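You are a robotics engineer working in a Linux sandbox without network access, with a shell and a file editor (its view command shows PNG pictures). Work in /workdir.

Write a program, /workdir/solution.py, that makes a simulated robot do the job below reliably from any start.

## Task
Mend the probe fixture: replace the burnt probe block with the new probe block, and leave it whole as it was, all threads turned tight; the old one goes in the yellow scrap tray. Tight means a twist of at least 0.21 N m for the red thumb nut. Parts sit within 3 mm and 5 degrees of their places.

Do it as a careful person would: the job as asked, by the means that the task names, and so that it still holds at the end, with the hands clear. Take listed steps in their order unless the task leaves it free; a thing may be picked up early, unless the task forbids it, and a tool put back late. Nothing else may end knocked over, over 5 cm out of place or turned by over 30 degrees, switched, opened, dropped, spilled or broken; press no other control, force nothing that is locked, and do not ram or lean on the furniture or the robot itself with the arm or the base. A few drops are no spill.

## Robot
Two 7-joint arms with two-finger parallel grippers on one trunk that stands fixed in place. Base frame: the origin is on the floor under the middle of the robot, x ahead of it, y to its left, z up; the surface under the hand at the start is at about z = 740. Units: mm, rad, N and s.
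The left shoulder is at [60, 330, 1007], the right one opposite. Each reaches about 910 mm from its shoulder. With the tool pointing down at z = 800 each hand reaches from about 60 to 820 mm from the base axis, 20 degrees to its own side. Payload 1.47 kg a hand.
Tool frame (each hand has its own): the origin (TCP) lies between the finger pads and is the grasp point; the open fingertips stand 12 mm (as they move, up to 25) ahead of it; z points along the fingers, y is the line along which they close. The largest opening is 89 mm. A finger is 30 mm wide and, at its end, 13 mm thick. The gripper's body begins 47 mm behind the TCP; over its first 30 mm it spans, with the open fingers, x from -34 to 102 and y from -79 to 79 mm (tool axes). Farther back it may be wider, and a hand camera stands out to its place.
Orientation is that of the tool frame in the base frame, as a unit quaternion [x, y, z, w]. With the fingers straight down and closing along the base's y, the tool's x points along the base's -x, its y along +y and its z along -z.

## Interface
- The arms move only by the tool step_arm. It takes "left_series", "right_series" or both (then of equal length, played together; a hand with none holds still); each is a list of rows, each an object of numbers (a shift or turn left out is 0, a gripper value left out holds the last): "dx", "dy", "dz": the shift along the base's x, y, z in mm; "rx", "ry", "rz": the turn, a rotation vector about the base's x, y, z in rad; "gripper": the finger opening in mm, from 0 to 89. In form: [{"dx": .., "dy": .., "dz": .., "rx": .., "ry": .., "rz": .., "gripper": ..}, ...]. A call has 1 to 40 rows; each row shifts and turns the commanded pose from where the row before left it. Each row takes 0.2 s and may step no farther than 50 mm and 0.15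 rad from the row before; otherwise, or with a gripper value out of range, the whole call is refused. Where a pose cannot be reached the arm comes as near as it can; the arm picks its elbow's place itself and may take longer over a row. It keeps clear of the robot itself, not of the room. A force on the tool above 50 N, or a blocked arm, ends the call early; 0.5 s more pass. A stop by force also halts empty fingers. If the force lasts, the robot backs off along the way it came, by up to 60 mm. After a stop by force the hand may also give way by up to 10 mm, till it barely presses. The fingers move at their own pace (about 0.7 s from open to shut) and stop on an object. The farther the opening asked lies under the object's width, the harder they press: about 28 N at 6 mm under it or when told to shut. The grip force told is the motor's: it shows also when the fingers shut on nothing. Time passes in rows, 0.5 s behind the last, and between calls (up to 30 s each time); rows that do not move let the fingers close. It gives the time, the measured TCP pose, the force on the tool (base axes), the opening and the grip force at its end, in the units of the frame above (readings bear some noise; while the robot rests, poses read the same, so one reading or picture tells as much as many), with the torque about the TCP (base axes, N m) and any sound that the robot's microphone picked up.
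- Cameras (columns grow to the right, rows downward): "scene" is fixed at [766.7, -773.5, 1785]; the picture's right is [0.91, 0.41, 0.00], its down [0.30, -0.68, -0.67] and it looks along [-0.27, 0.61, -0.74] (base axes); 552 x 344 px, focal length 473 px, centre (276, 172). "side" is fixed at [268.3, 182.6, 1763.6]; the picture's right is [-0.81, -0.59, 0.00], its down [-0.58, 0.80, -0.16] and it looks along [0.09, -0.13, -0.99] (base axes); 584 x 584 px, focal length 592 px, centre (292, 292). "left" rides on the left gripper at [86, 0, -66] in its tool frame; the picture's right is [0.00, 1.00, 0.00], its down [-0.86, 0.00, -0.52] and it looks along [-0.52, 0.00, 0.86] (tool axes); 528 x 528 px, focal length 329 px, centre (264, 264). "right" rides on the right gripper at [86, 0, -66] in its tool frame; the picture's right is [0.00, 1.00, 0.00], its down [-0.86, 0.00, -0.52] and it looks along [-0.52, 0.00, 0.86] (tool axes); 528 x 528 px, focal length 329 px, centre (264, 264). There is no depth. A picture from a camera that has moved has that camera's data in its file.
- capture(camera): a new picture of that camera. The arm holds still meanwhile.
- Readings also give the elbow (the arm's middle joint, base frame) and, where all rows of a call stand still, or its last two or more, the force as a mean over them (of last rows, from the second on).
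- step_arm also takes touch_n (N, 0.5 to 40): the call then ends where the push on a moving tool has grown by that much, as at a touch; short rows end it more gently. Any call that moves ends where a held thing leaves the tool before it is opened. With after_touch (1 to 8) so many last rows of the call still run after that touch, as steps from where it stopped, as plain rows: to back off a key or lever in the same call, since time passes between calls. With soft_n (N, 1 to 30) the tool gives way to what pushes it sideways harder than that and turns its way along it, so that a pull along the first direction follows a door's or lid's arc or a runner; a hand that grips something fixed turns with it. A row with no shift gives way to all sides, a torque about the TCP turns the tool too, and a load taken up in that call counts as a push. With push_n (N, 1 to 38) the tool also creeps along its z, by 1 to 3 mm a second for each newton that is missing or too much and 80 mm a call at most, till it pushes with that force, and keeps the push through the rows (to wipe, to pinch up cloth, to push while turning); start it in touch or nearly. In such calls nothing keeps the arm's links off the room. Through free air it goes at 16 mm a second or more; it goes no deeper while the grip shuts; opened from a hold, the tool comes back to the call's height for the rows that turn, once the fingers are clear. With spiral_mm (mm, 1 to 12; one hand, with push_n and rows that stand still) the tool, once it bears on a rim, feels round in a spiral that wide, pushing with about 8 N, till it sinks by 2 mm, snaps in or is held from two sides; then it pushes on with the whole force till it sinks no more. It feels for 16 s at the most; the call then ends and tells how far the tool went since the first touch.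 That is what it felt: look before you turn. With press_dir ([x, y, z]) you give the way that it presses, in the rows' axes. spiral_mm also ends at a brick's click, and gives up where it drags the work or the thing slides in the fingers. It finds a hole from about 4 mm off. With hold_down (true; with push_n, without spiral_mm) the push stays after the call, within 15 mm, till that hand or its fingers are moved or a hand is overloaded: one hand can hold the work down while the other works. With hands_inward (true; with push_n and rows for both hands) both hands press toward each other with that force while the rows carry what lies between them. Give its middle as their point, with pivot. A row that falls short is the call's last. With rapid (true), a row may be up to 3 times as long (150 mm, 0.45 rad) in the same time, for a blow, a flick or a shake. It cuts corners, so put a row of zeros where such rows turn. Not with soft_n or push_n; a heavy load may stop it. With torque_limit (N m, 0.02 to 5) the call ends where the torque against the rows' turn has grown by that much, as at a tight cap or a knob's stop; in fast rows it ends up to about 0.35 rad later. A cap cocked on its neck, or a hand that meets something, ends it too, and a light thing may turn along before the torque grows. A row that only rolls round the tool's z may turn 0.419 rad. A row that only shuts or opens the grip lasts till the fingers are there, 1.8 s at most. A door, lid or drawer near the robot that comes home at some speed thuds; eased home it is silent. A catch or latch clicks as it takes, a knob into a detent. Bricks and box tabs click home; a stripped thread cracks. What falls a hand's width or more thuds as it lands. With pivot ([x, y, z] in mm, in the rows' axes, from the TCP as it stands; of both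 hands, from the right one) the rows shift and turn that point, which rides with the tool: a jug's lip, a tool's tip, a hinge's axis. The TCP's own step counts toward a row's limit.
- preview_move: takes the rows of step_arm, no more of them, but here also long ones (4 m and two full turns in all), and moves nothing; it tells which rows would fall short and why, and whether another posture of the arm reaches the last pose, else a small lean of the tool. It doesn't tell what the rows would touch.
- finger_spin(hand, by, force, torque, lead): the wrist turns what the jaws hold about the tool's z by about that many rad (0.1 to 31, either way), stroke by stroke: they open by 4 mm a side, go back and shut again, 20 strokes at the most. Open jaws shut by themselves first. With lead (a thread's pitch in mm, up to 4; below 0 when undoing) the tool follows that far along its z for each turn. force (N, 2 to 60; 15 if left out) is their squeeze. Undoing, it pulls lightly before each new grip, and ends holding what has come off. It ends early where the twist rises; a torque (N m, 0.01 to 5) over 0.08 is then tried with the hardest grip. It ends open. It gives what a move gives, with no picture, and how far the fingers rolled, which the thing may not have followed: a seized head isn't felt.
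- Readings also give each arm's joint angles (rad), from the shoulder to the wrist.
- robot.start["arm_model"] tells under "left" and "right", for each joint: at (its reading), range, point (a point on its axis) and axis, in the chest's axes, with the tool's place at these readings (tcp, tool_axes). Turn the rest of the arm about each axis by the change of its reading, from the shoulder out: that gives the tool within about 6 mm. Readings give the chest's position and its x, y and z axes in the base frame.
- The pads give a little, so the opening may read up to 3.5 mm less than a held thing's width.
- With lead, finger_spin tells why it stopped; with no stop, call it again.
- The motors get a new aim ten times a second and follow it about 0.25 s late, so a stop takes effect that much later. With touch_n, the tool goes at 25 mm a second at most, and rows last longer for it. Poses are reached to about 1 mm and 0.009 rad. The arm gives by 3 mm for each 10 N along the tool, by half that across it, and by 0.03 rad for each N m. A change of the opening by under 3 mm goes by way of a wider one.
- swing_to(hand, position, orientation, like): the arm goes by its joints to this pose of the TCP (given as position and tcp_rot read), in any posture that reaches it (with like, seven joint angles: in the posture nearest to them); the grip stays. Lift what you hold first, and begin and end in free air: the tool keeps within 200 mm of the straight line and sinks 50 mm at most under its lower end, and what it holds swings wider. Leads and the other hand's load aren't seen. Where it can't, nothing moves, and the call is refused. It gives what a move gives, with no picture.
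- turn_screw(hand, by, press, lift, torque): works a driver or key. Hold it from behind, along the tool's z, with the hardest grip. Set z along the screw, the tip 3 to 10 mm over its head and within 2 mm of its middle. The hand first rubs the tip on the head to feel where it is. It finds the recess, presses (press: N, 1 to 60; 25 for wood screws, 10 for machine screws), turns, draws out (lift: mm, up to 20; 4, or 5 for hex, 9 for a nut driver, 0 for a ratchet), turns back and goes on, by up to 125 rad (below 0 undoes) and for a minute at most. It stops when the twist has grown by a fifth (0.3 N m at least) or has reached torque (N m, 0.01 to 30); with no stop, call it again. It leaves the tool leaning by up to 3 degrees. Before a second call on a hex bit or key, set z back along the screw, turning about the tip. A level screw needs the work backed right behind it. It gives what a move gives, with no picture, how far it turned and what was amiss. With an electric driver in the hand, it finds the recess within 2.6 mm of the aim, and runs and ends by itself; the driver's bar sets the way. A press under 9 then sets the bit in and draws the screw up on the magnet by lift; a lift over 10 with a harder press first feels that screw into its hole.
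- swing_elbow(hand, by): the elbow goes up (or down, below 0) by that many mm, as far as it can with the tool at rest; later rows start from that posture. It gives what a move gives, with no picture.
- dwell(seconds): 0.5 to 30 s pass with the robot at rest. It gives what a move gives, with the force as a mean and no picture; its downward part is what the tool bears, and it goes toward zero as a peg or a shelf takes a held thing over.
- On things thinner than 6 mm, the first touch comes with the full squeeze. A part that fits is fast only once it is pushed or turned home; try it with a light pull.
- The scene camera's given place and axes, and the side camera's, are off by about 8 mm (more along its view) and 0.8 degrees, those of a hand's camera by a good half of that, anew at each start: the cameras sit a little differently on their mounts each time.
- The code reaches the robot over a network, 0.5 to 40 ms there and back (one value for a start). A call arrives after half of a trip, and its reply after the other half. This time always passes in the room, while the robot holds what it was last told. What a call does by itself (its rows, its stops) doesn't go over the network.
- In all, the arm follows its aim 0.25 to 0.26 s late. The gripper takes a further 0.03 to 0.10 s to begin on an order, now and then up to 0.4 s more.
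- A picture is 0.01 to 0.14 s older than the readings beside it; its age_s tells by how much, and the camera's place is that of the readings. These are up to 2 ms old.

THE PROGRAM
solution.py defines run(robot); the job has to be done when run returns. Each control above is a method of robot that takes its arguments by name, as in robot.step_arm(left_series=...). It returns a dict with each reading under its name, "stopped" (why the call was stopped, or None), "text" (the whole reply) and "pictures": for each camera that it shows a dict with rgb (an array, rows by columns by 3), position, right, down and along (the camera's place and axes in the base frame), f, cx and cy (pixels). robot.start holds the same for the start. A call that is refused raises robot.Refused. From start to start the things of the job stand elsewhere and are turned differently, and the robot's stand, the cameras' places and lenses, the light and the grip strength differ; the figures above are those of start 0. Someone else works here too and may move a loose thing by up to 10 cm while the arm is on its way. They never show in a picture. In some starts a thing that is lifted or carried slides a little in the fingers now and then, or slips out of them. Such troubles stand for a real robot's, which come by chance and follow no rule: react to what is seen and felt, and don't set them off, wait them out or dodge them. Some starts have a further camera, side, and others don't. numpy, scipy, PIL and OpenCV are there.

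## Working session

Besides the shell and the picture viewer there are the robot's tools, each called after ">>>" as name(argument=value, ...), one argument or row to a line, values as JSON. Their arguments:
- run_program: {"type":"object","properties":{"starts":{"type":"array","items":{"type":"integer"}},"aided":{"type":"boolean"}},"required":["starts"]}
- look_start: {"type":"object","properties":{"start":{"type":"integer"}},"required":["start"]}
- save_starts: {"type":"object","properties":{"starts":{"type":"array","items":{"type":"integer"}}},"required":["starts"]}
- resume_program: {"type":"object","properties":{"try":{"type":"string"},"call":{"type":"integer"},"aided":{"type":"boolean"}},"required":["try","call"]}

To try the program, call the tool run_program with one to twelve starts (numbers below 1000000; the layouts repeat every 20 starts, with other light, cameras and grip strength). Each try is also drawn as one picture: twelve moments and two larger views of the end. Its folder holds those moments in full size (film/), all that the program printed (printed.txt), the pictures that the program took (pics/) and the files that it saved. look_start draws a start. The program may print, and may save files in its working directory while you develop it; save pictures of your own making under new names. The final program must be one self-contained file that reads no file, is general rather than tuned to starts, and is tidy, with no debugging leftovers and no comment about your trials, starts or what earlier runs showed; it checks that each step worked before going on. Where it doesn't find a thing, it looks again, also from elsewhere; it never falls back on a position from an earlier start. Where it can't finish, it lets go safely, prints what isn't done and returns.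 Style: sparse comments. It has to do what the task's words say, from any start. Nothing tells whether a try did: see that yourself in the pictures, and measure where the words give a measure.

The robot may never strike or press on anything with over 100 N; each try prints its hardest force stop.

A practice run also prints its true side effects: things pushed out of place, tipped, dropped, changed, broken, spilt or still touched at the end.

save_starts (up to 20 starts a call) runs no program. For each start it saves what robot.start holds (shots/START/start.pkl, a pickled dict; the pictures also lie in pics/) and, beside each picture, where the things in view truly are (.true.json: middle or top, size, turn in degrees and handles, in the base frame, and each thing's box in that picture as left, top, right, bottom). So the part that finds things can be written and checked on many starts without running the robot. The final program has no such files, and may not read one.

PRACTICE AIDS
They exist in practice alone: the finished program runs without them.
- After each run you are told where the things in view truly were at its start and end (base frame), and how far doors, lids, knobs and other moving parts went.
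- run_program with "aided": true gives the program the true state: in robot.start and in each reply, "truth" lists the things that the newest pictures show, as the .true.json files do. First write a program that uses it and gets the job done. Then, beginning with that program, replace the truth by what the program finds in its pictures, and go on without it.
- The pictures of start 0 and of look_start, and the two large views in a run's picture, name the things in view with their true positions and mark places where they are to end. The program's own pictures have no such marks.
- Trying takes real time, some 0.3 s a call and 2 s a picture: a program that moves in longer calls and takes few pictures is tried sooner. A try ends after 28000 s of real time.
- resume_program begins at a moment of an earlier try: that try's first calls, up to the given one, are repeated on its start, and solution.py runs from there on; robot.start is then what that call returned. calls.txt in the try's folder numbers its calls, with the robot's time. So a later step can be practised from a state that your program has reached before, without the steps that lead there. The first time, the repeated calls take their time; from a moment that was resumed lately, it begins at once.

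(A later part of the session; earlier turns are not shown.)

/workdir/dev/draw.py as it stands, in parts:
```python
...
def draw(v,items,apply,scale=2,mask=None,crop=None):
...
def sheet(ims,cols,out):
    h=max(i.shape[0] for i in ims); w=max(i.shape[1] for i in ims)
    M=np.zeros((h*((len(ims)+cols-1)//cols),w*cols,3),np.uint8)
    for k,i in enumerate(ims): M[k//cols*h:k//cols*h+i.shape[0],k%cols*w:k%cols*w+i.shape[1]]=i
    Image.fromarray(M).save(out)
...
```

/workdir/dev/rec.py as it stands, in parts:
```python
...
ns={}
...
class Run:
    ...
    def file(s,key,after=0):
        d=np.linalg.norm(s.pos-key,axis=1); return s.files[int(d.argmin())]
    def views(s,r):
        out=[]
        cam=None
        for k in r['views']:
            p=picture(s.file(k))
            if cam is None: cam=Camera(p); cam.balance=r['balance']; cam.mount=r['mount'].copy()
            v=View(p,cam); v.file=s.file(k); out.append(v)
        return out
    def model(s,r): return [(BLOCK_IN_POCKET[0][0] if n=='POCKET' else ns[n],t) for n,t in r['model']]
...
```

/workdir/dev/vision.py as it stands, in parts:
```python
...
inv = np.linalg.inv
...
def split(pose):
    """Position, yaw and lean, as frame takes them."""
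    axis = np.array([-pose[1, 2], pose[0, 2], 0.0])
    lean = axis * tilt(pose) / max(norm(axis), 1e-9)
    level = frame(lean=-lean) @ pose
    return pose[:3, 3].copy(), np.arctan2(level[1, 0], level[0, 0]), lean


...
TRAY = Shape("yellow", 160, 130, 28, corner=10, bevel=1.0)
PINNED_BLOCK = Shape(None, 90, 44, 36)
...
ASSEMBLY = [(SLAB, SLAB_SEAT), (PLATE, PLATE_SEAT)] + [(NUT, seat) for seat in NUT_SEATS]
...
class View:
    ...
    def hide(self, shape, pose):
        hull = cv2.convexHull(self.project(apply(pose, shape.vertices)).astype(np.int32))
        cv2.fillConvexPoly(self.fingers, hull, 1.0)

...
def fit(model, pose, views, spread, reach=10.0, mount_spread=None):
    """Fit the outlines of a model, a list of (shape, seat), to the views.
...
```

View /workdir/my/hand_old.png

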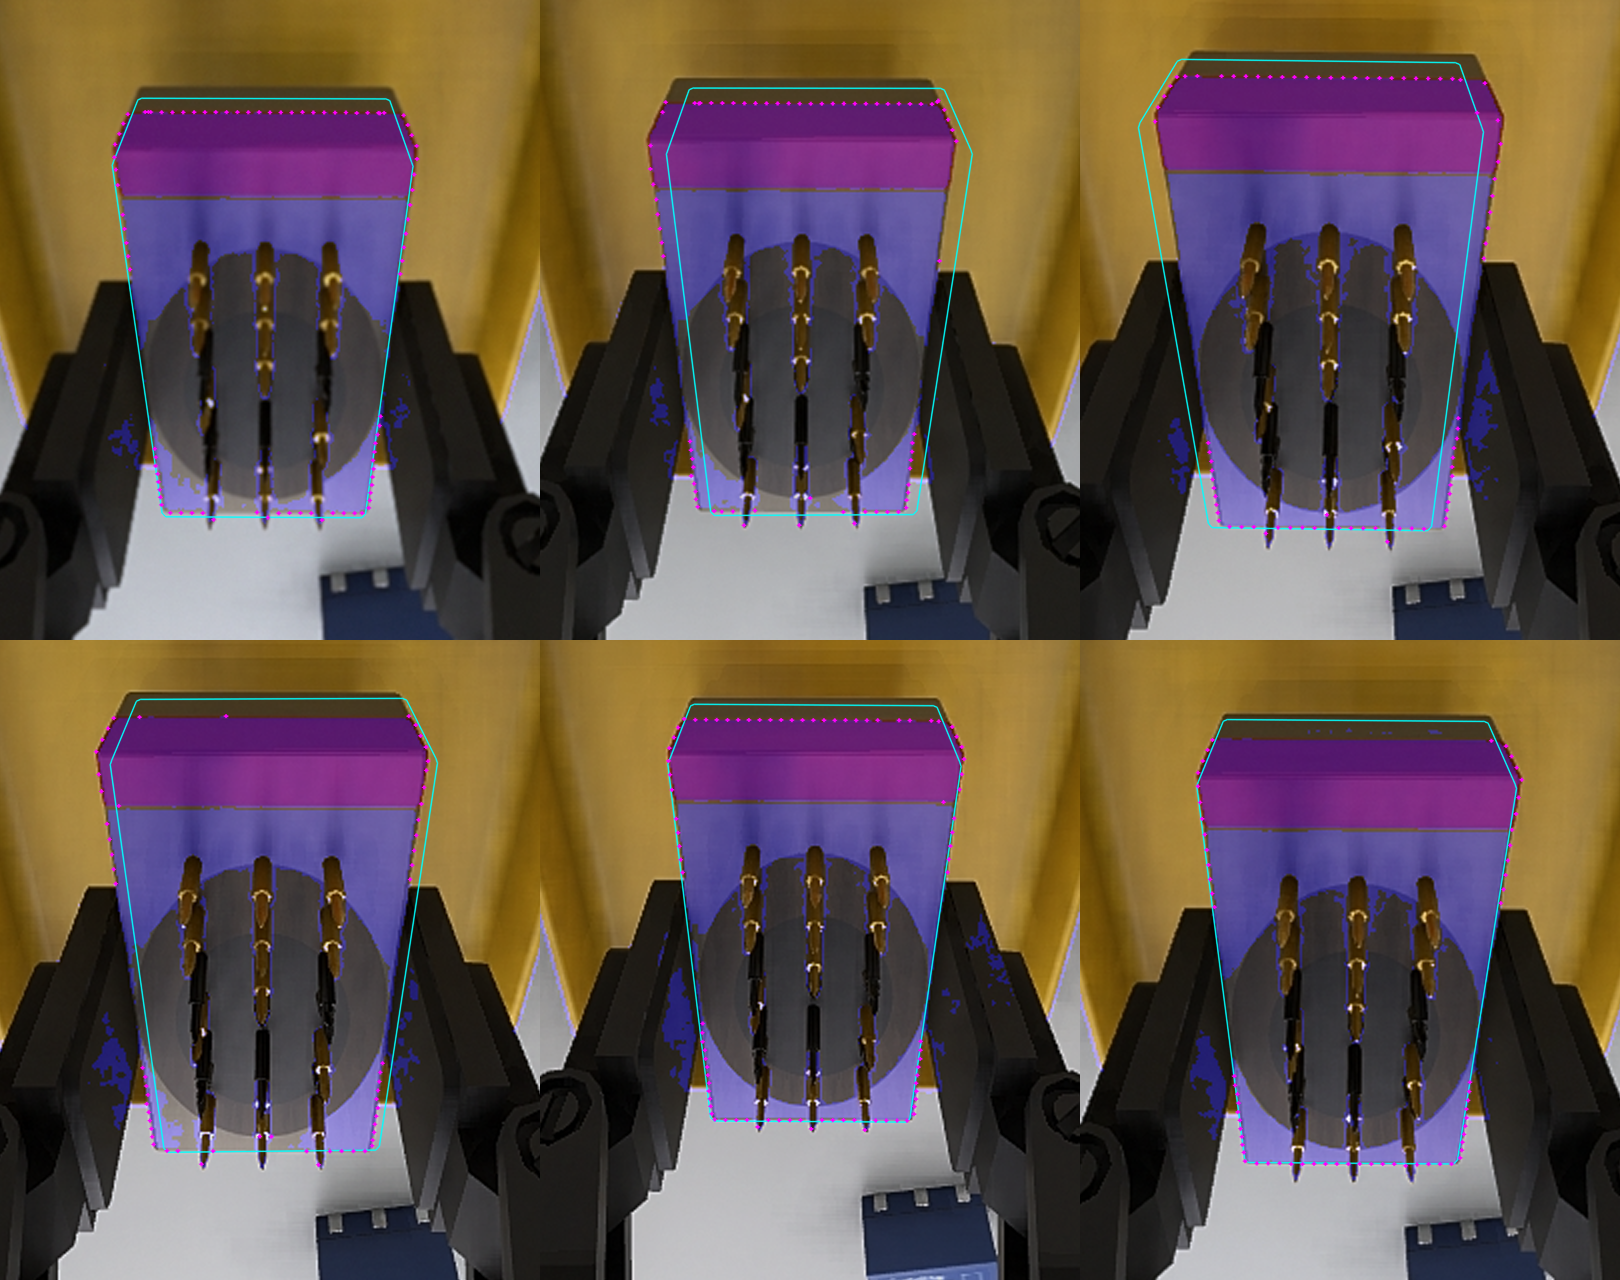

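```bash
cd /workdir && for s in 22 23 24 25 26 27; do echo == $s; grep "scrap tray" runs/016_start$s/printed.txt | grep "candidate\|found" | cut -c1-150; done; echo; sed -n 44,75p runs/016_start25/printed.txt | cut -c1-160; echo; sed -n 78,100p runs/016_start26/printed.txt | cut -c1-160
```

```text
== 22
286   candidate scrap tray [550.5 -258.8 740.4 y90.0 t0.0] [548.6 -263.2 740.5 y90.3 t0.4] 0.77 True
286   candidate scrap tray [529.5 -244.8 740.4 y0.0 t0.0] [530.4 -247.3 743.2 y0.3 t0.3] 0.59 True
286   candidate scrap tray [543.5 -293.8 740.4 y90.0 t0.0] [548.7 -292.2 739.5 y90.2 t0.1] 0.39 True
286   candidate scrap tray [550.5 -223.8 740.4 y90.0 t0.0] [548.7 -224.5 739.3 y90.2 t0.1] 0.34 True
286   candidate scrap tray [571.5 -244.8 740.4 y0.0 t0.0] [564.7 -247.4 742.9 y0.2 t0.3] 0.65 True
286 found scrap tray [548.6 -263.2 740.5 y90.3 t0.4]
== 23
284   candidate scrap tray [399.9 -257.9 740.3 y90.0 t0.0] [397.6 -259.0 742.7 y90.0 t0.5] 0.60 True
284   candidate scrap tray [399.9 -292.9 740.3 y90.0 t0.0] [397.6 -287.9 737.8 y90.2 t0.1] 0.45 True
284   candidate scrap tray [399.9 -222.9 740.3 y90.0 t0.0] [397.7 -232.9 734.6 y90.2 t0.2] 0.50 False
284   candidate scrap tray [364.9 -257.9 740.3 y90.0 t0.0] [367.3 -258.9 743.1 y90.3 t0.4] 0.25 True
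284   candidate scrap tray [420.9 -243.9 740.3 y0.0 t0.0] [412.7 -245.0 744.4 y-0.0 t0.1] 0.59 True
296   candidate scrap tray [397.9 -259.9 740.3 y90.0 t0.0] [397.0 -258.4 740.0 y89.7 t0.0] 0.62 True
296   candidate scrap tray [376.9 -245.9 740.3 y0.0 t0.0] [379.6 -246.1 747.1 y0.1 t0.1] 0.43 False
296   candidate scrap tray [397.9 -231.9 740.3 y90.0 t0.0] [397.1 -236.5 739.6 y89.2 t0.0] 0.42 True
296   candidate scrap tray [418.9 -273.9 740.3 y0.0 t0.0] [413.3 -270.2 743.8 y0.5 t0.1] 0.33 True
296   candidate scrap tray [418.9 -245.9 740.3 y0.0 t0.0] [413.3 -246.0 746.2 y0.1 t0.1] 0.44 True
306   candidate scrap tray [398.9 -261.9 740.3 y90.0 t0.0] [398.4 -263.4 738.2 y90.5 t0.2] 0.60 True
306   candidate scrap tray [419.9 -247.9 740.3 y0.0 t0.0] [412.7 -245.4 751.6 y-0.0 t0.1] 0.52 False
306   candidate scrap tray [398.9 -219.9 740.3 y90.0 t0.0] [397.5 -228.8 740.0 y90.4 t0.0] 0.39 True
306   candidate scrap tray [377.9 -240.9 740.3 y0.0 t0.0] [381.7 -247.7 741.9 y0.5 t0.1] 0.51 True
306   candidate scrap tray [363.9 -261.9 740.3 y90.0 t0.0] [368.4 -261.9 739.7 y89.6 t0.1] 0.20 True
317   candidate scrap tray [396.9 -261.9 740.3 y90.0 t0.0] [396.4 -260.8 740.9 y89.9 t0.1] 0.47 True
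317   candidate scrap tray [417.9 -247.9 740.3 y0.0 t0.0] [416.1 -244.6 747.5 y0.2 t0.0] 0.49 False
317   candidate scrap tray [375.9 -247.9 740.3 y0.0 t0.0] [380.1 -244.6 747.5 y0.0 t0.1] 0.55 False
317   candidate scrap tray [396.9 -219.9 740.3 y90.0 t0.0] [396.3 -228.9 740.2 y90.0 t0.0] 0.36 True
317   candidate scrap tray [396.9 -289.9 740.3 y90.0 t0.0] [395.9 -280.2 739.9 y89.7 t0.0] 0.25 True
328   candidate scrap tray [398.9 -257.9 740.3 y90.0 t0.0] [397.4 -256.9 740.5 y89.9 t0.0] 0.50 True
328   candidate scrap tray [377.9 -271.9 740.3 y0.0 t0.0] [379.8 -271.2 744.4 y0.2 t0.1] 0.38 True
328   candidate scrap tray [419.9 -271.9 740.3 y0.0 t0.0] [413.3 -271.0 744.2 y0.3 t0.0] 0.37 True
328   candidate scrap tray [398.9 -292.9 740.3 y90.0 t0.0] [397.4 -289.9 740.5 y89.9 t0.0] 0.22 True
328   candidate scrap tray [398.9 -229.9 740.3 y90.0 t0.0] [397.3 -233.5 740.7 y90.0 t0.0] 0.30 True
338   candidate scrap tray [396.9 -257.9 740.3 y90.0 t0.0] [395.7 -256.4 741.2 y90.4 t0.1] 0.65 True
338   candidate scrap tray [375.9 -271.9 740.3 y0.0 t0.0] [379.9 -271.4 744.3 y0.3 t0.0] 0.44 True
338   candidate scrap tray [396.9 -299.9 740.3 y90.0 t0.0] [395.7 -287.5 740.2 y90.4 t0.0] 0.28 True
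338   candidate scrap tray [424.9 -257.9 740.3 y90.0 t0.0] [414.9 -256.4 741.7 y89.9 t0.1] 0.37 True
338   candidate scrap tray [396.9 -229.9 740.3 y90.0 t0.0] [395.3 -234.9 740.1 y90.6 t0.1] 0.29 True
338 found scrap tray [395.7 -256.4 741.2 y90.4 t0.1]
== 24
282   candidate scrap tray [551.5 -257.8 740.5 y90.0 t0.0] [548.5 -261.5 739.4 y90.4 t0.4] 0.88 True
282   candidate scrap tray [530.5 -243.8 740.5 y0.0 t0.0] [531.5 -246.3 741.4 y0.1 t0.3] 0.56 True
282   candidate scrap tray [544.5 -222.8 740.5 y90.0 t0.0] [548.7 -224.2 737.7 y90.5 t0.1] 0.34 True
282   candidate scrap tray [579.5 -257.8 740.5 y90.0 t0.0] [576.8 -260.8 740.2 y90.1 t0.5] 0.41 True
282   candidate scrap tray [544.5 -285.8 740.5 y90.0 t0.0] [549.2 -292.4 738.4 y90.5 t0.1] 0.40 True
282 found scrap tray [548.5 -261.5 739.4 y90.4 t0.4]
== 25
310   candidate scrap tray [399.0 -357.5 740.1 y90.0 t0.0] [397.5 -362.8 739.0 y90.2 t0.5] 0.72 True
310   candidate scrap tray [378.0 -343.5 740.1 y0.0 t0.0] [380.6 -346.5 741.6 y-0.3 t0.0] 0.60 True
310   candidate scrap tray [399.0 -322.5 740.1 y90.0 t0.0] [397.9 -327.8 735.7 y89.9 t0.2] 0.44 True
310   candidate scrap tray [364.0 -364.5 740.1 y90.0 t0.0] [366.6 -362.0 739.6 y90.0 t0.4] 0.28 True
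310   candidate scrap tray [420.0 -343.5 740.1 y0.0 t0.0] [412.8 -346.7 741.5 y-0.1 t0.1] 0.67 True
310 found scrap tray [397.5 -362.8 739.0 y90.2 t0.5]
== 26
278   candidate scrap tray [450.8 -264.2 740.2 y90.0 t0.0] [448.9 -259.9 740.0 y90.0 t0.6] 0.57 True
278   candidate scrap tray [464.8 -243.2 740.2 y0.0 t0.0] [465.2 -245.1 742.6 y0.2 t0.1] 0.56 True
278   candidate scrap tray [429.8 -243.2 740.2 y0.0 t0.0] [430.5 -245.3 742.3 y-0.0 t0.1] 0.53 True
278   candidate scrap tray [450.8 -222.2 740.2 y90.0 t0.0] [447.6 -225.4 737.0 y90.7 t0.1] 0.35 True
278   candidate scrap tray [478.8 -264.2 740.2 y90.0 t0.0] [478.3 -260.1 741.4 y89.5 t0.3] 0.27 True
289   candidate scrap tray [448.8 -259.2 740.2 y90.0 t0.0] [447.3 -258.9 737.3 y90.2 t0.0] 0.74 True
289   candidate scrap tray [427.8 -273.2 740.2 y10.0 t0.0] [430.8 -272.0 742.1 y0.1 t0.1] 0.43 True
289   candidate scrap tray [469.8 -245.2 740.2 y0.0 t0.0] [464.2 -245.4 742.5 y0.1 t0.1] 0.47 True
289   candidate scrap tray [469.8 -273.2 740.2 y0.0 t0.0] [464.2 -272.0 741.3 y0.5 t0.0] 0.41 True
289   candidate scrap tray [427.8 -245.2 740.2 y0.0 t0.0] [430.7 -245.7 743.0 y0.3 t0.1] 0.51 True
289 found scrap tray [447.3 -258.9 737.3 y90.2 t0.0]
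== 27
284   candidate scrap tray [400.8 -358.5 740.0 y90.0 t0.0] [396.6 -360.1 741.5 y89.9 t0.6] 0.68 True
284   candidate scrap tray [379.8 -344.5 740.0 y0.0 t0.0] [380.6 -345.9 742.9 y-0.0 t0.2] 0.57 True
284   candidate scrap tray [400.8 -323.5 740.0 y90.0 t0.0] [397.3 -328.5 735.7 y90.3 t0.1] 0.43 True
284   candidate scrap tray [365.8 -365.5 740.0 y90.0 t0.0] [373.4 -359.7 742.2 y90.4 t0.5] 0.29 True
284   candidate scrap tray [393.8 -400.5 740.0 y90.0 t0.0] [397.1 -394.7 737.0 y90.0 t0.1] 0.47 True
284 found scrap tray [396.6 -360.1 741.5 y89.9 t0.6]

239   track thumb nut [449.3 -150.8 790.3 y89.7 t0.3] 1.00
239 == take off the guard plate elbows 1220.60 1237.40
239 spot [356.7 240.5 740.1 y89.9 t0.0] 394.01
239   grasp guard plate [0.0 0.0 24.0 y0.0 t0.0] 0.39 -0.69
244   track guard plate [396.4 -79.5 812.3 y89.9 t0.2] 0.99
250   track guard plate [396.3 -79.5 812.3 y89.9 t0.2] 0.97
252   holds guard plate [0.4 0.0 -25.5 y0.0 t0.1] 55.70 27.70
257 TROUBLE stopped in row 13 (left hand): the held thing left the tool; the commanded pose is now the measured one
269   candidate guard plate [397.0 9.6 790.1 y100.0 t0.0] [402.5 16.2 795.3 y95.8 t23.9] 1.00 True
269   candidate guard plate [411.0 -11.4 790.1 y100.0 t0.0] [402.5 16.2 795.3 y95.8 t23.9] 1.00 True
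269   candidate guard plate [460.0 23.6 790.1 y170.0 t0.0] [461.4 25.1 788.7 y5.8 t25.0] 0.20 True
269   candidate guard plate [348.0 2.6 790.1 y0.0 t0.0] [343.2 8.5 799.1 y6.3 t24.9] 0.15 True
269   candidate guard plate [411.0 -39.4 826.1 y100.0 t0.0] [408.1 -34.4 818.0 y95.6 t24.1] 0.62 True
269 found guard plate [402.5 16.2 795.3 y95.8 t23.9]
269 spot [356.7 240.5 740.1 y89.9 t0.0] 394.01
269   grasp guard plate [0.0 0.0 24.0 y0.0 t0.0] 0.40 -0.74
278   track guard plate [402.6 16.1 795.4 y95.8 t23.9] 0.97
282   track guard plate [402.7 16.1 795.4 y95.8 t23.9] 1.01
284   holds guard plate [1.2 0.0 -22.8 y0.0 t0.0] 56.00 28.00
292   in hand [1.5 0.4 -22.8 y-0.2 t0.2] 1.00
296   gap 0.85 [-0.5 -0. ] [0.5, -0.4, -1.6]
296   gap 0.85 [-0.5 -0. ] [0.5, -0.4, -1.6]
300   track guard plate [356.3 240.5 740.3 y89.7 t0.2] 1.00
300 == put the burnt block in the scrap tray elbows 1302.60 1237.40
310 right camera 0.95 [-1.5  2.4  3.3  0.   0.8  0.6]
310   candidate scrap tray [399.0 -357.5 740.1 y90.0 t0.0] [397.5 -362.8 739.0 y90.2 t0.5] 0.72 True
310   candidate scrap tray [378.0 -343.5 740.1 y0.0 t0.0] [380.6 -346.5 741.6 y-0.3 t0.0] 0.60 True
310   candidate scrap tray [399.0 -322.5 740.1 y90.0 t0.0] [397.9 -327.8 735.7 y89.9 t0.2] 0.44 True
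310   candidate scrap tray [364.0 -364.5 740.1 y90.0 t0.0] [366.6 -362.0 739.6 y90.0 t0.4] 0.28 True
310   candidate scrap tray [420.0 -343.5 740.1 y0.0 t0.0] [412.8 -346.7 741.5 y-0.1 t0.1] 0.67 True
310 found scrap tray [397.5 -362.8 739.0 y90.2 t0.5]
310   grasp burnt block [0.0 0.0 35.5 y180.0 t0.0] 0.52 -0.93

326 == fit the new block elbows 1256.10 1273.70
326   grasp new block [0.0 0.0 35.5 y180.0 t0.0] 2.87 -0.12
332   track new block [595.9 -5.3 740.1 y-38.8 t0.2] 0.98
336   track new block [596.3 -5.7 740.4 y-38.8 t0.3] 0.96
338   holds new block [-1.1 0.0 -35.4 y180.0 t0.1] 44.00 22.50
346   in hand [-1.4 -0.0 -35.5 y-179.9 t0.0] 0.93
350   gap 6.99 [ 0.2 -0.4] [0.5, 0.5, -2.4]
368   spiral ['chest position: [0.2, -0.0, 1007.0]', 'chest axes: [[1.0, 0.0, -0.0001], [0.0, 1.0, 0.0002], [0.0001, -0.0002, 1.0]]']
368   gap -1.02 [-0.6 -0.3] [6.3, -5.7, 3.7]
372   track new block [447.1 21.4 790.3 y89.9 t0.5] 0.93
372 == refit the guard plate elbows 1285.90 1273.70
372   grasp guard plate [0.0 0.0 24.0 y0.0 t0.0] 0.20 0.13
378   track guard plate [467.9 277.8 739.8 y179.9 t0.4] 1.00
383   track guard plate [467.8 277.9 739.8 y180.0 t0.3] 0.97
384   holds guard plate [0.1 0.0 -24.2 y0.0 t0.1] 55.90 22.50
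387 TROUBLE stopped in row 9 (left hand): the held thing left the tool; the commanded pose is now the measured one
401   candidate guard plate [468.3 277.9 740.2 y0.0 t0.0] [466.1 279.5 740.8 y179.8 t0.1] 0.86 True
401   candidate guard plate [419.3 284.9 740.2 y0.0 t0.0] [410.6 279.8 741.8 y179.7 t0.0] 0.47 True
401   candidate guard plate [503.3 284.9 740.2 y0.0 t0.0] [503.3 279.4 741.0 y179.9 t1.1] 0.49 True
401   candidate guard plate [391.3 284.9 740.2 y0.0 t0.0] [390.1 279.9 741.5 y179.6 t0.5] 0.34 True
401   candidate guard plate [538.3 284.9 740.2 y0.0 t0.0] [539.1 279.2 740.4 y179.9 t1.8] 0.41 True
401 found guard plate [466.1 279.5 740.8 y179.8 t0.1]
401   grasp guard plate [0.0 0.0 24.0 y0.0 t0.0] 0.20 0.12
```

```bash
cd /workdir/dev && cat > t_tray.py <<'E'
from rec import *
ims=[]
T={22:(547,-260),23:(397,-260),24:(547,-260),25:(397,-360),26:(447,-260),27:(397,-360)}
for s in (23,24):
    R=Run('016_start%d'%s)
    r=[r for r in R.fits if r['by']=='recognise' and r['model'][0][0]=='TRAY'][0]
    for v in R.views(r):
        ims.append(draw(v,[(TRAY,r['out'][0])],apply,1.2,None))
sheet(ims,3,'/workdir/my/tray.png')
E
python3 t_tray.py
```

```text
(no output)
```

View /workdir/my/tray.png

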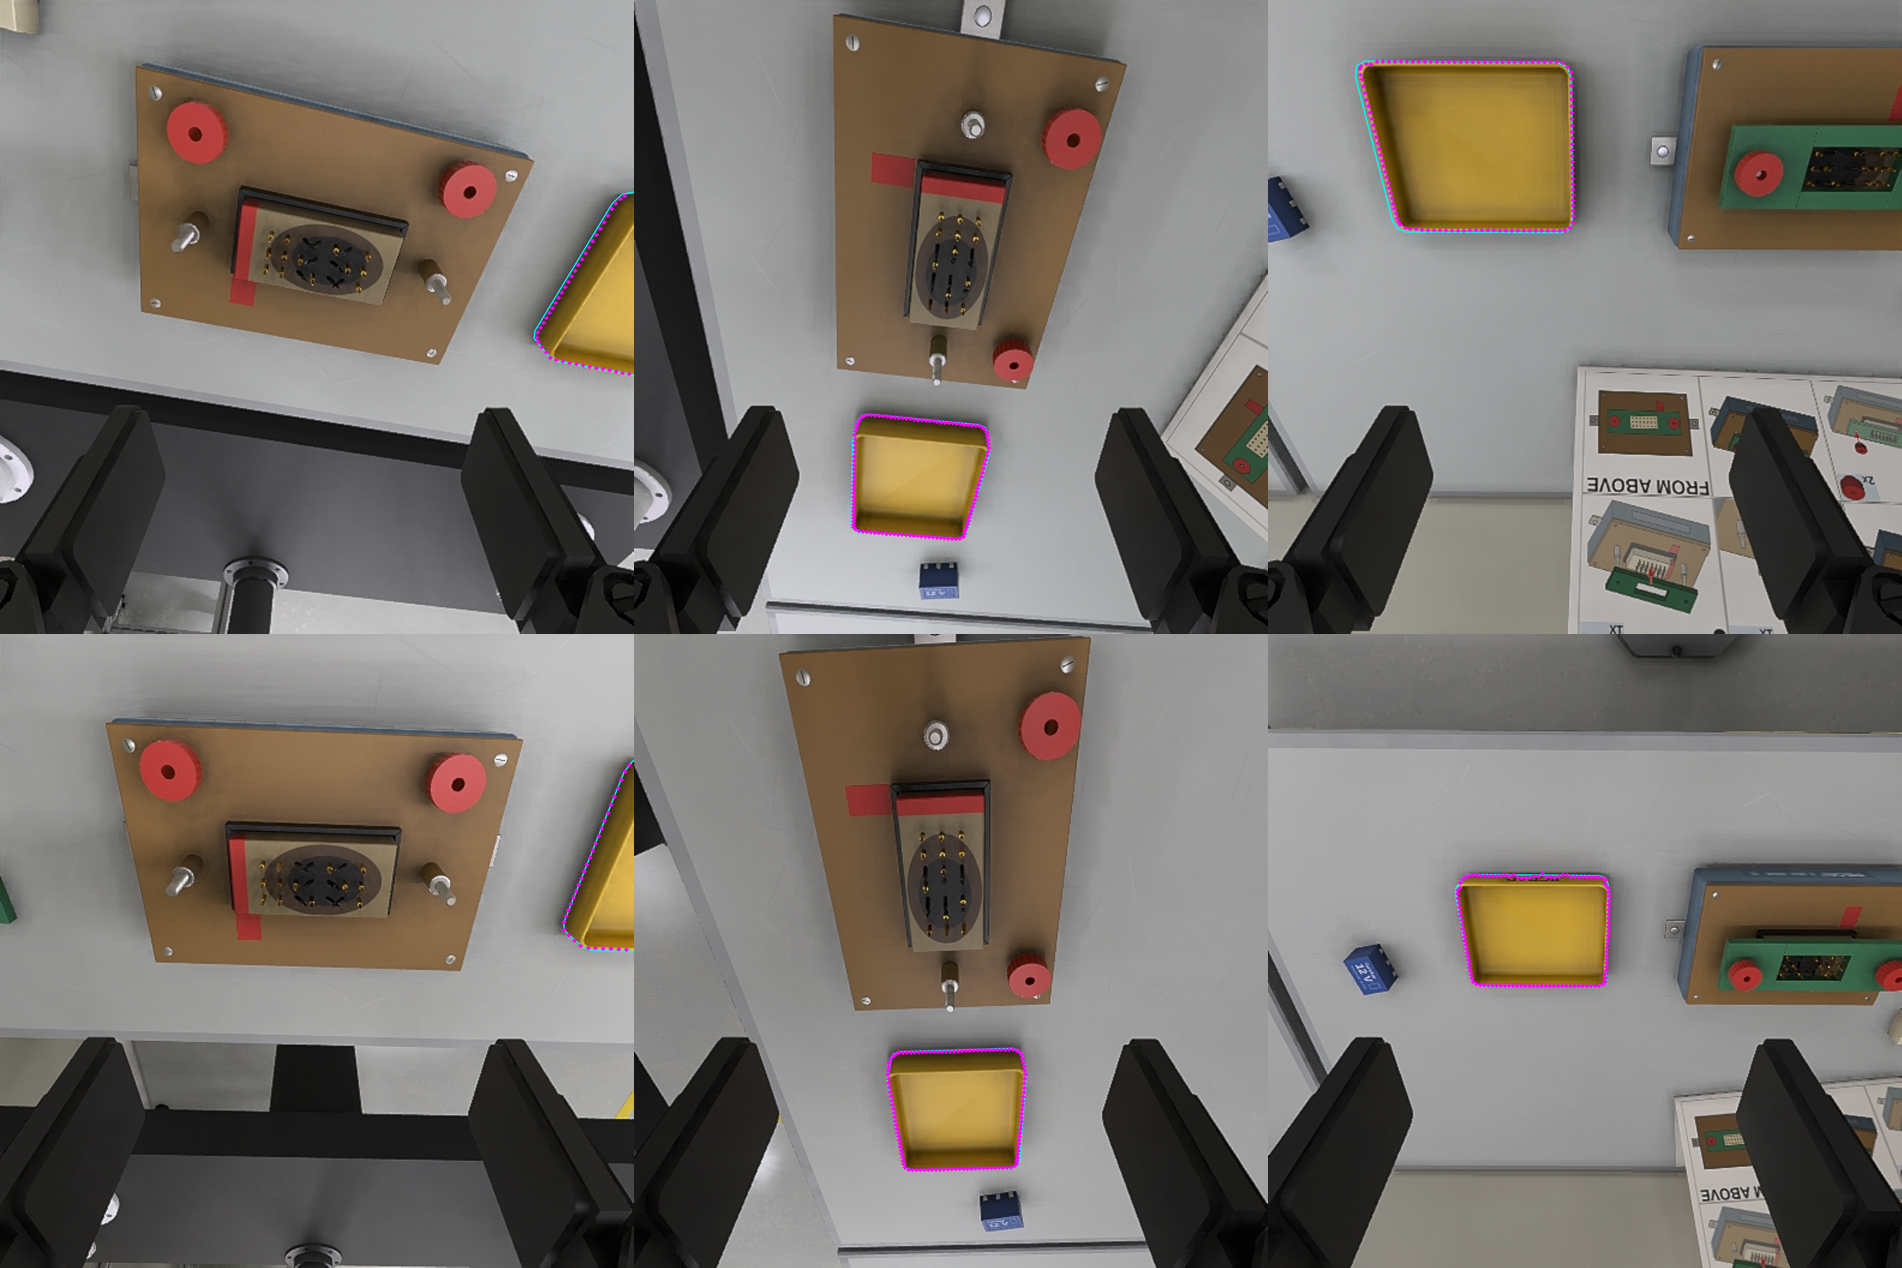

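```bash
cd /workdir/dev && cat > t_local.py <<'E'
from rec import *
import re
T={22:(547,20),23:(397,20),24:(547,20),25:(397,-80),26:(447,20),27:(397,-80)}
ims=[]
for s in range(22,28):
    R=Run('016_start%d'%s)
    F=[r for r in R.fits if r['by']=='calibrate'][-1]['out'][0]
    print('start',s,'fixture err',np.round(F[:3,3]-[*T[s],790],2))
    gaps=[l.strip() for l in open(R.dir+'/printed.txt') if ' gap ' in l]
    seen=set()
    for i,r in enumerate(R.fits):
        if r['by']=='measure_hold' and r['spread'][0]==0.3:
            v=R.views(r)[0]
            if 'right' in v.file: continue
            p=r['out'][0]; loc=inv(F)@p
            name=r['model'][0][0]
            if abs(loc[1,3])>6: continue
            v.hide(PINNED_BLOCK if name=='BLOCK' else ns[name],p)
            L,sup=fit(ASSEMBLY[:1],F,[v],[1.5,1.5,0.2,1e-4,1e-4,0.004],3)
            q,s2=fit(R.model(r),p,[R.views(r)[0]],[1.5,1.5,0.3,0.004,0.004,0.01],2)
            print('  ',v.file[-12:],name,'local-global',np.round(L[:3,3]-F[:3,3],2),'yaw %.2f'%np.degrees(split(inv(F)@L)[1]),'sup %.2f'%sup,'loose-tight',np.round(q[:3,3]-p[:3,3],2),'%.2f'%s2)
    for g in gaps: print('     ',g)
E
python3 t_local.py
```

```text
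start 22 fixture err [ 0.12 -0.81  0.36]
   082_left.png NUT local-global [ 0.06  0.52 -0.11] yaw -0.01 sup 0.89 loose-tight [-0.06 -0.53 -0.25] 0.82
   137_left.png NUT local-global [-0.13  0.11 -0.1 ] yaw -0.03 sup 0.96 loose-tight [-0.03 -0.35 -0.28] 1.00
   224_left.png BLOCK local-global [-0.04 -0.   -0.15] yaw 0.00 sup 0.92 loose-tight [ 0.01 -0.06  0.  ] 0.94
   253_left.png PLATE local-global [ 0.06 -0.   -0.21] yaw -0.01 sup 0.90 loose-tight [ 0.01  0.   -0.01] 1.00
   279_left.png NUT local-global [-0.09 -0.12 -0.18] yaw 0.02 sup 1.00 loose-tight [-0.05 -0.07 -0.03] 0.94
   344_left.png NUT local-global [-0.3   0.09 -0.13] yaw -0.03 sup 0.86 loose-tight [-0.25  0.03 -0.15] 0.97
      144   gap -0.17 [ 0.6 -0.2] [0.1, -0.8, -0.1]
      144   gap -0.17 [ 0.6 -0.2] [0.1, -0.8, -0.1]
      239   gap -0.09 [ 0.2 -0.1] [-0.1, 0.1, 0.8]
      239   gap -0.09 [ 0.2 -0.1] [-0.1, 0.1, 0.8]
      271   gap 0.01 [ 0.7 -1.1] [-0.1, 0.2, 2.0]
      271   gap 0.01 [ 0.7 -1.1] [-0.1, 0.2, 2.0]
      313   gap -0.23 [-0.3  1.3] [0.1, -0.7, 0.8]
      313   gap -0.23 [-0.3  1.3] [0.1, -0.7, 0.8]
      345   gap 7.58 [ 0.3 -0.8] [0.1, -0.1, -0.5]
      348   gap 0.18 [-0.4 -0.6] [1.0, 0.3, 0.2]
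      387   gap -0.19 [-1.1 -0. ] [0.2, 0.2, -0.3]
      387   gap -0.19 [-1.1 -0. ] [0.2, 0.2, -0.3]
      412   gap -0.62 [-0.  0.] [0.2, 0.9, 0.4]
      412   gap -0.62 [-0.  0.] [0.2, 0.9, 0.4]
      564   gap -0.12 [-0.5  0.3] [0.3, -0.1, 0.1]
      564   gap -0.12 [-0.5  0.3] [0.3, -0.1, 0.1]
start 23 fixture err [-0.54  0.13  0.33]
   082_left.png NUT local-global [ 0.25  0.74 -0.09] yaw 0.01 sup 0.85 loose-tight [-0.14 -0.47 -0.33] 0.93
   139_left.png NUT local-global [-0.21  0.41 -0.09] yaw -0.01 sup 0.98 loose-tight [-0.34 -0.38 -0.26] 0.92
   306_left.png BLOCK local-global [-0.13 -0.    0.02] yaw -0.03 sup 0.95 loose-tight [-0.05  0.07  0.06] 0.90
   354_left.png PLATE local-global [-0.28  0.19 -0.12] yaw -0.01 sup 0.91 loose-tight [-0.06  0.01 -0.04] 1.01
   381_left.png NUT local-global [ 0.23  0.32 -0.12] yaw 0.01 sup 0.94 loose-tight [-0.21  0.04 -0.19] 0.94
   442_left.png NUT local-global [ 0.11  0.23 -0.02] yaw -0.01 sup 0.83 loose-tight [-0.02 -0.03 -0.02] 0.86
      142   gap 1.09 [-0.7 -0.3] [0.5, 0.8, 0.4]
      142   gap 1.09 [-0.7 -0.3] [0.5, 0.8, 0.4]
      242   gap 0.40 [0.7 0.4] [0.3, -0.1, 0.8]
      242   gap 0.40 [0.7 0.4] [0.3, -0.1, 0.8]
      271   gap 0.20 [0.5 1.9] [-0.4, 0.0, 2.9]
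      271   gap 0.20 [0.5 1.9] [-0.4, 0.0, 2.9]
      368   gap 5.38 [-0.5 -1.3] [-0.3, -0.1, 0.5]
      368   gap 5.38 [-0.5 -1.3] [-0.3, -0.1, 0.5]
      376   gap 6.25 [-0.1  1.3] [0.0, 0.8, -0.1]
      376   gap 6.25 [-0.1  1.3] [0.0, 0.8, -0.1]
      385   gap 5.08 [ 0.2 -0.9] [0.6, 0.3, -1.9]
      385   gap 5.08 [ 0.2 -0.9] [0.6, 0.3, -1.9]
      394   gap 5.48 [-0.5  1. ] [0.1, -0.4, 0.7]
      394   gap 5.48 [-0.5  1. ] [0.1, -0.4, 0.7]
      402   gap 4.95 [-0.6 -1.8] [0.3, -0.4, -0.1]
      402   gap 4.95 [-0.6 -1.8] [0.3, -0.4, -0.1]
      435   gap 6.94 [-0.  -0.3] [2.2, -0.8, -1.4]
      449   gap 0.24 [-0.2  0.3] [-0.7, -1.3, -0.8]
      507   gap 21.70 [-0.1 -0.9] [-0.1, 0.4, -0.6]
      516   gap 0.19 [-1.6  1.1] [0.6, -0.2, -0.1]
      542   gap -0.44 [-0.   0.2] [-0.9, 0.4, 0.6]
      542   gap -0.44 [-0.   0.2] [-0.9, 0.4, 0.6]
      670   gap 4.11 [ 0.6 -0.2] [-0.9, -0.4, 0.4]
      678   gap -0.50 [-0.2  0.2] [0.3, -0.5, -0.4]
start 24 fixture err [0.77 0.22 0.48]
   082_left.png NUT local-global [-0.02  0.69 -0.18] yaw 0.02 sup 0.88 loose-tight [ 0.16  0.12 -0.08] 0.86
   136_left.png NUT local-global [-0.48  0.27 -0.03] yaw 0.00 sup 1.00 loose-tight [ 0.04 -0.2  -0.12] 0.96
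   237_left.png BLOCK local-global [-0.19 -0.   -0.11] yaw -0.01 sup 0.93 loose-tight [ 0.01 -0.07  0.08] 0.94
   266_left.png PLATE local-global [-0.23 -0.   -0.1 ] yaw -0.01 sup 0.92 loose-tight [ 0.03 -0.   -0.04] 1.00
   292_left.png NUT local-global [ 0.11 -0.17 -0.13] yaw 0.03 sup 1.00 loose-tight [-0.2  -0.01 -0.19] 0.89
   357_left.png NUT local-global [-0.49 -0.08 -0.02] yaw -0.00 sup 0.84 loose-tight [-0.05  0.05 -0.04] 0.92
      143   gap -0.82 [0.5 0.8] [0.0, 0.0, 0.5]
      143   gap -0.82 [0.5 0.8] [0.0, 0.0, 0.5]
      236   gap -0.31 [-0.4 -0.4] [0.2, -0.3, 1.4]
      236   gap -0.31 [-0.4 -0.4] [0.2, -0.3, 1.4]
      269   gap -0.22 [1.4 0.5] [-0.9, -0.1, 1.9]
      269   gap -0.22 [1.4 0.5] [-0.9, -0.1, 1.9]
      308   gap 4.47 [ 0.4 -1.2] [0.1, -0.2, -1.1]
      308   gap 4.47 [ 0.4 -1.2] [0.1, -0.2, -1.1]
      364   gap 7.29 [ 0.3 -0.8] [0.3, -0.8, -1.6]
      367   gap 0.09 [0.2 0.2] [-0.4, 0.1, 0.0]
      401   gap 0.14 [ 0.6 -0.2] [-0.7, 0.1, 0.8]
      401   gap 0.14 [ 0.6 -0.2] [-0.7, 0.1, 0.8]
      427   gap 3.99 [ 0.6 -0.2] [0.3, -0.5, 0.2]
      444   gap -5.20 [ 2.5 -0.4] [-7.1, -1.7, 11.7]
      580   gap 0.11 [-0.6 -0.2] [-0.5, 0.0, 0.5]
      580   gap 0.11 [-0.6 -0.2] [-0.5, 0.0, 0.5]
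start 25 fixture err [-0.7   0.54  0.11]
   082_left.png NUT local-global [ 0.12  0.75 -0.05] yaw -0.01 sup 0.81 loose-tight [-0.1  -0.17 -0.11] 0.94
   137_left.png NUT local-global [ 0.23 -0.04 -0.2 ] yaw -0.01 sup 1.00 loose-tight [-0.21 -0.2  -0.16] 1.00
   248_left.png BLOCK local-global [ 0.31 -0.   -0.16] yaw 0.00 sup 0.92 loose-tight [-0.06  0.12  0.11] 0.85
   297_left.png PLATE local-global [ 0.16 -0.   -0.04] yaw -0.01 sup 0.91 loose-tight [-0.02  0.    0.  ] 0.99
   344_left.png NUT local-global [ 0.22 -0.26 -0.12] yaw -0.03 sup 1.00 loose-tight [-0.31  0.09 -0.27] 0.91
   409_left.png NUT local-global [ 0.03  0.22 -0.12] yaw -0.03 sup 0.85 loose-tight [-0.58  0.33 -0.44] 0.98
      140   gap 0.48 [2.  0.4] [-0.2, -0.2, 0.0]
      140   gap 0.48 [2.  0.4] [-0.2, -0.2, 0.0]
      234   gap -0.18 [0.8 0.1] [0.4, 0.0, 1.4]
      234   gap -0.18 [0.8 0.1] [0.4, 0.0, 1.4]
      296   gap 0.85 [-0.5 -0. ] [0.5, -0.4, -1.6]
      296   gap 0.85 [-0.5 -0. ] [0.5, -0.4, -1.6]
      336   gap 0.05 [1.7 2.1] [0.2, -0.2, -0.2]
      336   gap 0.05 [1.7 2.1] [0.2, -0.2, -0.2]
      373   gap 0.33 [-0.1  0.4] [-0.6, -0.8, 0.0]
      373   gap 0.33 [-0.1  0.4] [-0.6, -0.8, 0.0]
      434   gap 0.05 [-0.5  0.9] [-0.9, 0.5, -1.5]
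      434   gap 0.05 [-0.5  0.9] [-0.9, 0.5, -1.5]
      480   gap 4.79 [ 0.6 -0.8] [-0.6, 1.2, 0.0]
      488   gap -0.44 [-0.5 -0.2] [0.2, -0.2, 0.9]
      622   gap 5.14 [ 0.4 -1.2] [1.0, -0.3, -0.2]
      628   gap 0.05 [ 1.5 -0.3] [0.8, 0.7, 1.2]
start 26 fixture err [0.11 0.77 0.21]
   082_left.png NUT local-global [ 0.1   0.74 -0.14] yaw 0.02 sup 0.86 loose-tight [0.03 0.16 0.1 ] 0.97
   137_left.png NUT local-global [ 0.14  0.33 -0.19] yaw -0.01 sup 1.00 loose-tight [0.11 0.13 0.1 ] 0.99
   231_left.png BLOCK local-global [ 0.11  0.29 -0.08] yaw 0.02 sup 0.86 loose-tight [0.03 0.07 0.03] 0.94
   282_left.png PLATE local-global [ 0.1   0.03 -0.17] yaw -0.01 sup 0.93 loose-tight [0.01 0.03 0.01] 1.01
   306_left.png NUT local-global [ 0.28  0.02 -0.07] yaw -0.05 sup 1.00 loose-tight [-0.13  0.12 -0.09] 0.90
   374_left.png NUT local-global [-0.11  0.08 -0.02] yaw -0.01 sup 0.85 loose-tight [-0.12  0.1  -0.1 ] 0.83
      140   gap -0.36 [ 0.6 -0.5] [-0.5, 0.2, 0.8]
      140   gap -0.36 [ 0.6 -0.5] [-0.5, 0.2, 0.8]
      233   gap -0.55 [ 0.  -1.5] [-0.8, -0.5, 0.5]
      233   gap -0.55 [ 0.  -1.5] [-0.8, -0.5, 0.5]
      263   gap -0.30 [ 0.1 -2.2] [0.1, 0.2, -0.1]
      263   gap -0.30 [ 0.1 -2.2] [0.1, 0.2, -0.1]
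      319   gap 0.91 [0.5 2.7] [0.6, 0.0, 0.0]
      319   gap 0.91 [0.5 2.7] [0.6, 0.0, 0.0]
      350   gap 6.99 [ 0.2 -0.4] [0.5, 0.5, -2.4]
      368   gap -1.02 [-0.6 -0.3] [6.3, -5.7, 3.7]
      429   gap 0.42 [0.5 0.1] [0.4, -0.1, -1.2]
      429   gap 0.42 [0.5 0.1] [0.4, -0.1, -1.2]
      455   gap -0.60 [-0.2 -0.1] [-0.2, 0.6, 0.2]
      455   gap -0.60 [-0.2 -0.1] [-0.2, 0.6, 0.2]
      602   gap -0.35 [-0.1 -0.1] [0.1, 0.8, 0.8]
      602   gap -0.35 [-0.1 -0.1] [0.1, 0.8, 0.8]
start 27 fixture err [ 0.06 -0.47  0.  ]
   082_left.png NUT local-global [ 0.13  0.91 -0.13] yaw -0.03 sup 0.83 loose-tight [-0.06 -0.46 -0.29] 0.96
   137_left.png NUT local-global [-0.13  0.27 -0.06] yaw 0.00 sup 1.00 loose-tight [ 0.   -0.09 -0.05] 0.95
   238_left.png BLOCK local-global [-0.06 -0.   -0.18] yaw -0.01 sup 0.93 loose-tight [-0.01 -0.09  0.05] 0.94
   265_left.png PLATE local-global [-0.18 -0.   -0.01] yaw 0.01 sup 0.90 loose-tight [-0.01 -0.   -0.02] 1.00
   291_left.png NUT local-global [ 0.15 -0.1  -0.12] yaw -0.06 sup 0.98 loose-tight [-0.07 -0.05 -0.05] 0.94
   357_left.png NUT local-global [-0.29  0.23 -0.07] yaw -0.07 sup 1.00 loose-tight [-0.14 -0.08 -0.13] 0.97
      144   gap -0.02 [-0.3 -1.1] [-0.7, 0.4, 0.9]
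      144   gap -0.02 [-0.3 -1.1] [-0.7, 0.4, 0.9]
      238   gap -0.55 [0.5 0.6] [0.2, -0.2, 0.0]
      238   gap -0.55 [0.5 0.6] [0.2, -0.2, 0.0]
      270   gap -0.19 [0.1 1.8] [-0.8, 0.8, 1.6]
      270   gap -0.19 [0.1 1.8] [-0.8, 0.8, 1.6]
      310   gap 0.17 [ 1.4 -0.6] [0.3, -1.1, -0.2]
      310   gap 0.17 [ 1.4 -0.6] [0.3, -1.1, -0.2]
      361   gap 6.24 [ 0.3 -0.3] [0.5, 0.1, 0.0]
      379   gap -1.37 [-0.9 -1.1] [6.2, -2.7, 3.7]
      411   gap 0.01 [0.3 0.4] [-0.7, -1.1, 0.0]
      411   gap 0.01 [0.3 0.4] [-0.7, -1.1, 0.0]
      437   gap -0.36 [-0.2  0.1] [-1.1, 0.3, 0.3]
      437   gap -0.36 [-0.2  0.1] [-1.1, 0.3, 0.3]
      590   gap 4.44 [0.1 0.3] [0.0, -0.1, 0.3]
      596   gap -0.77 [-0.4  0.2] [0.9, 0.8, -0.2]
```

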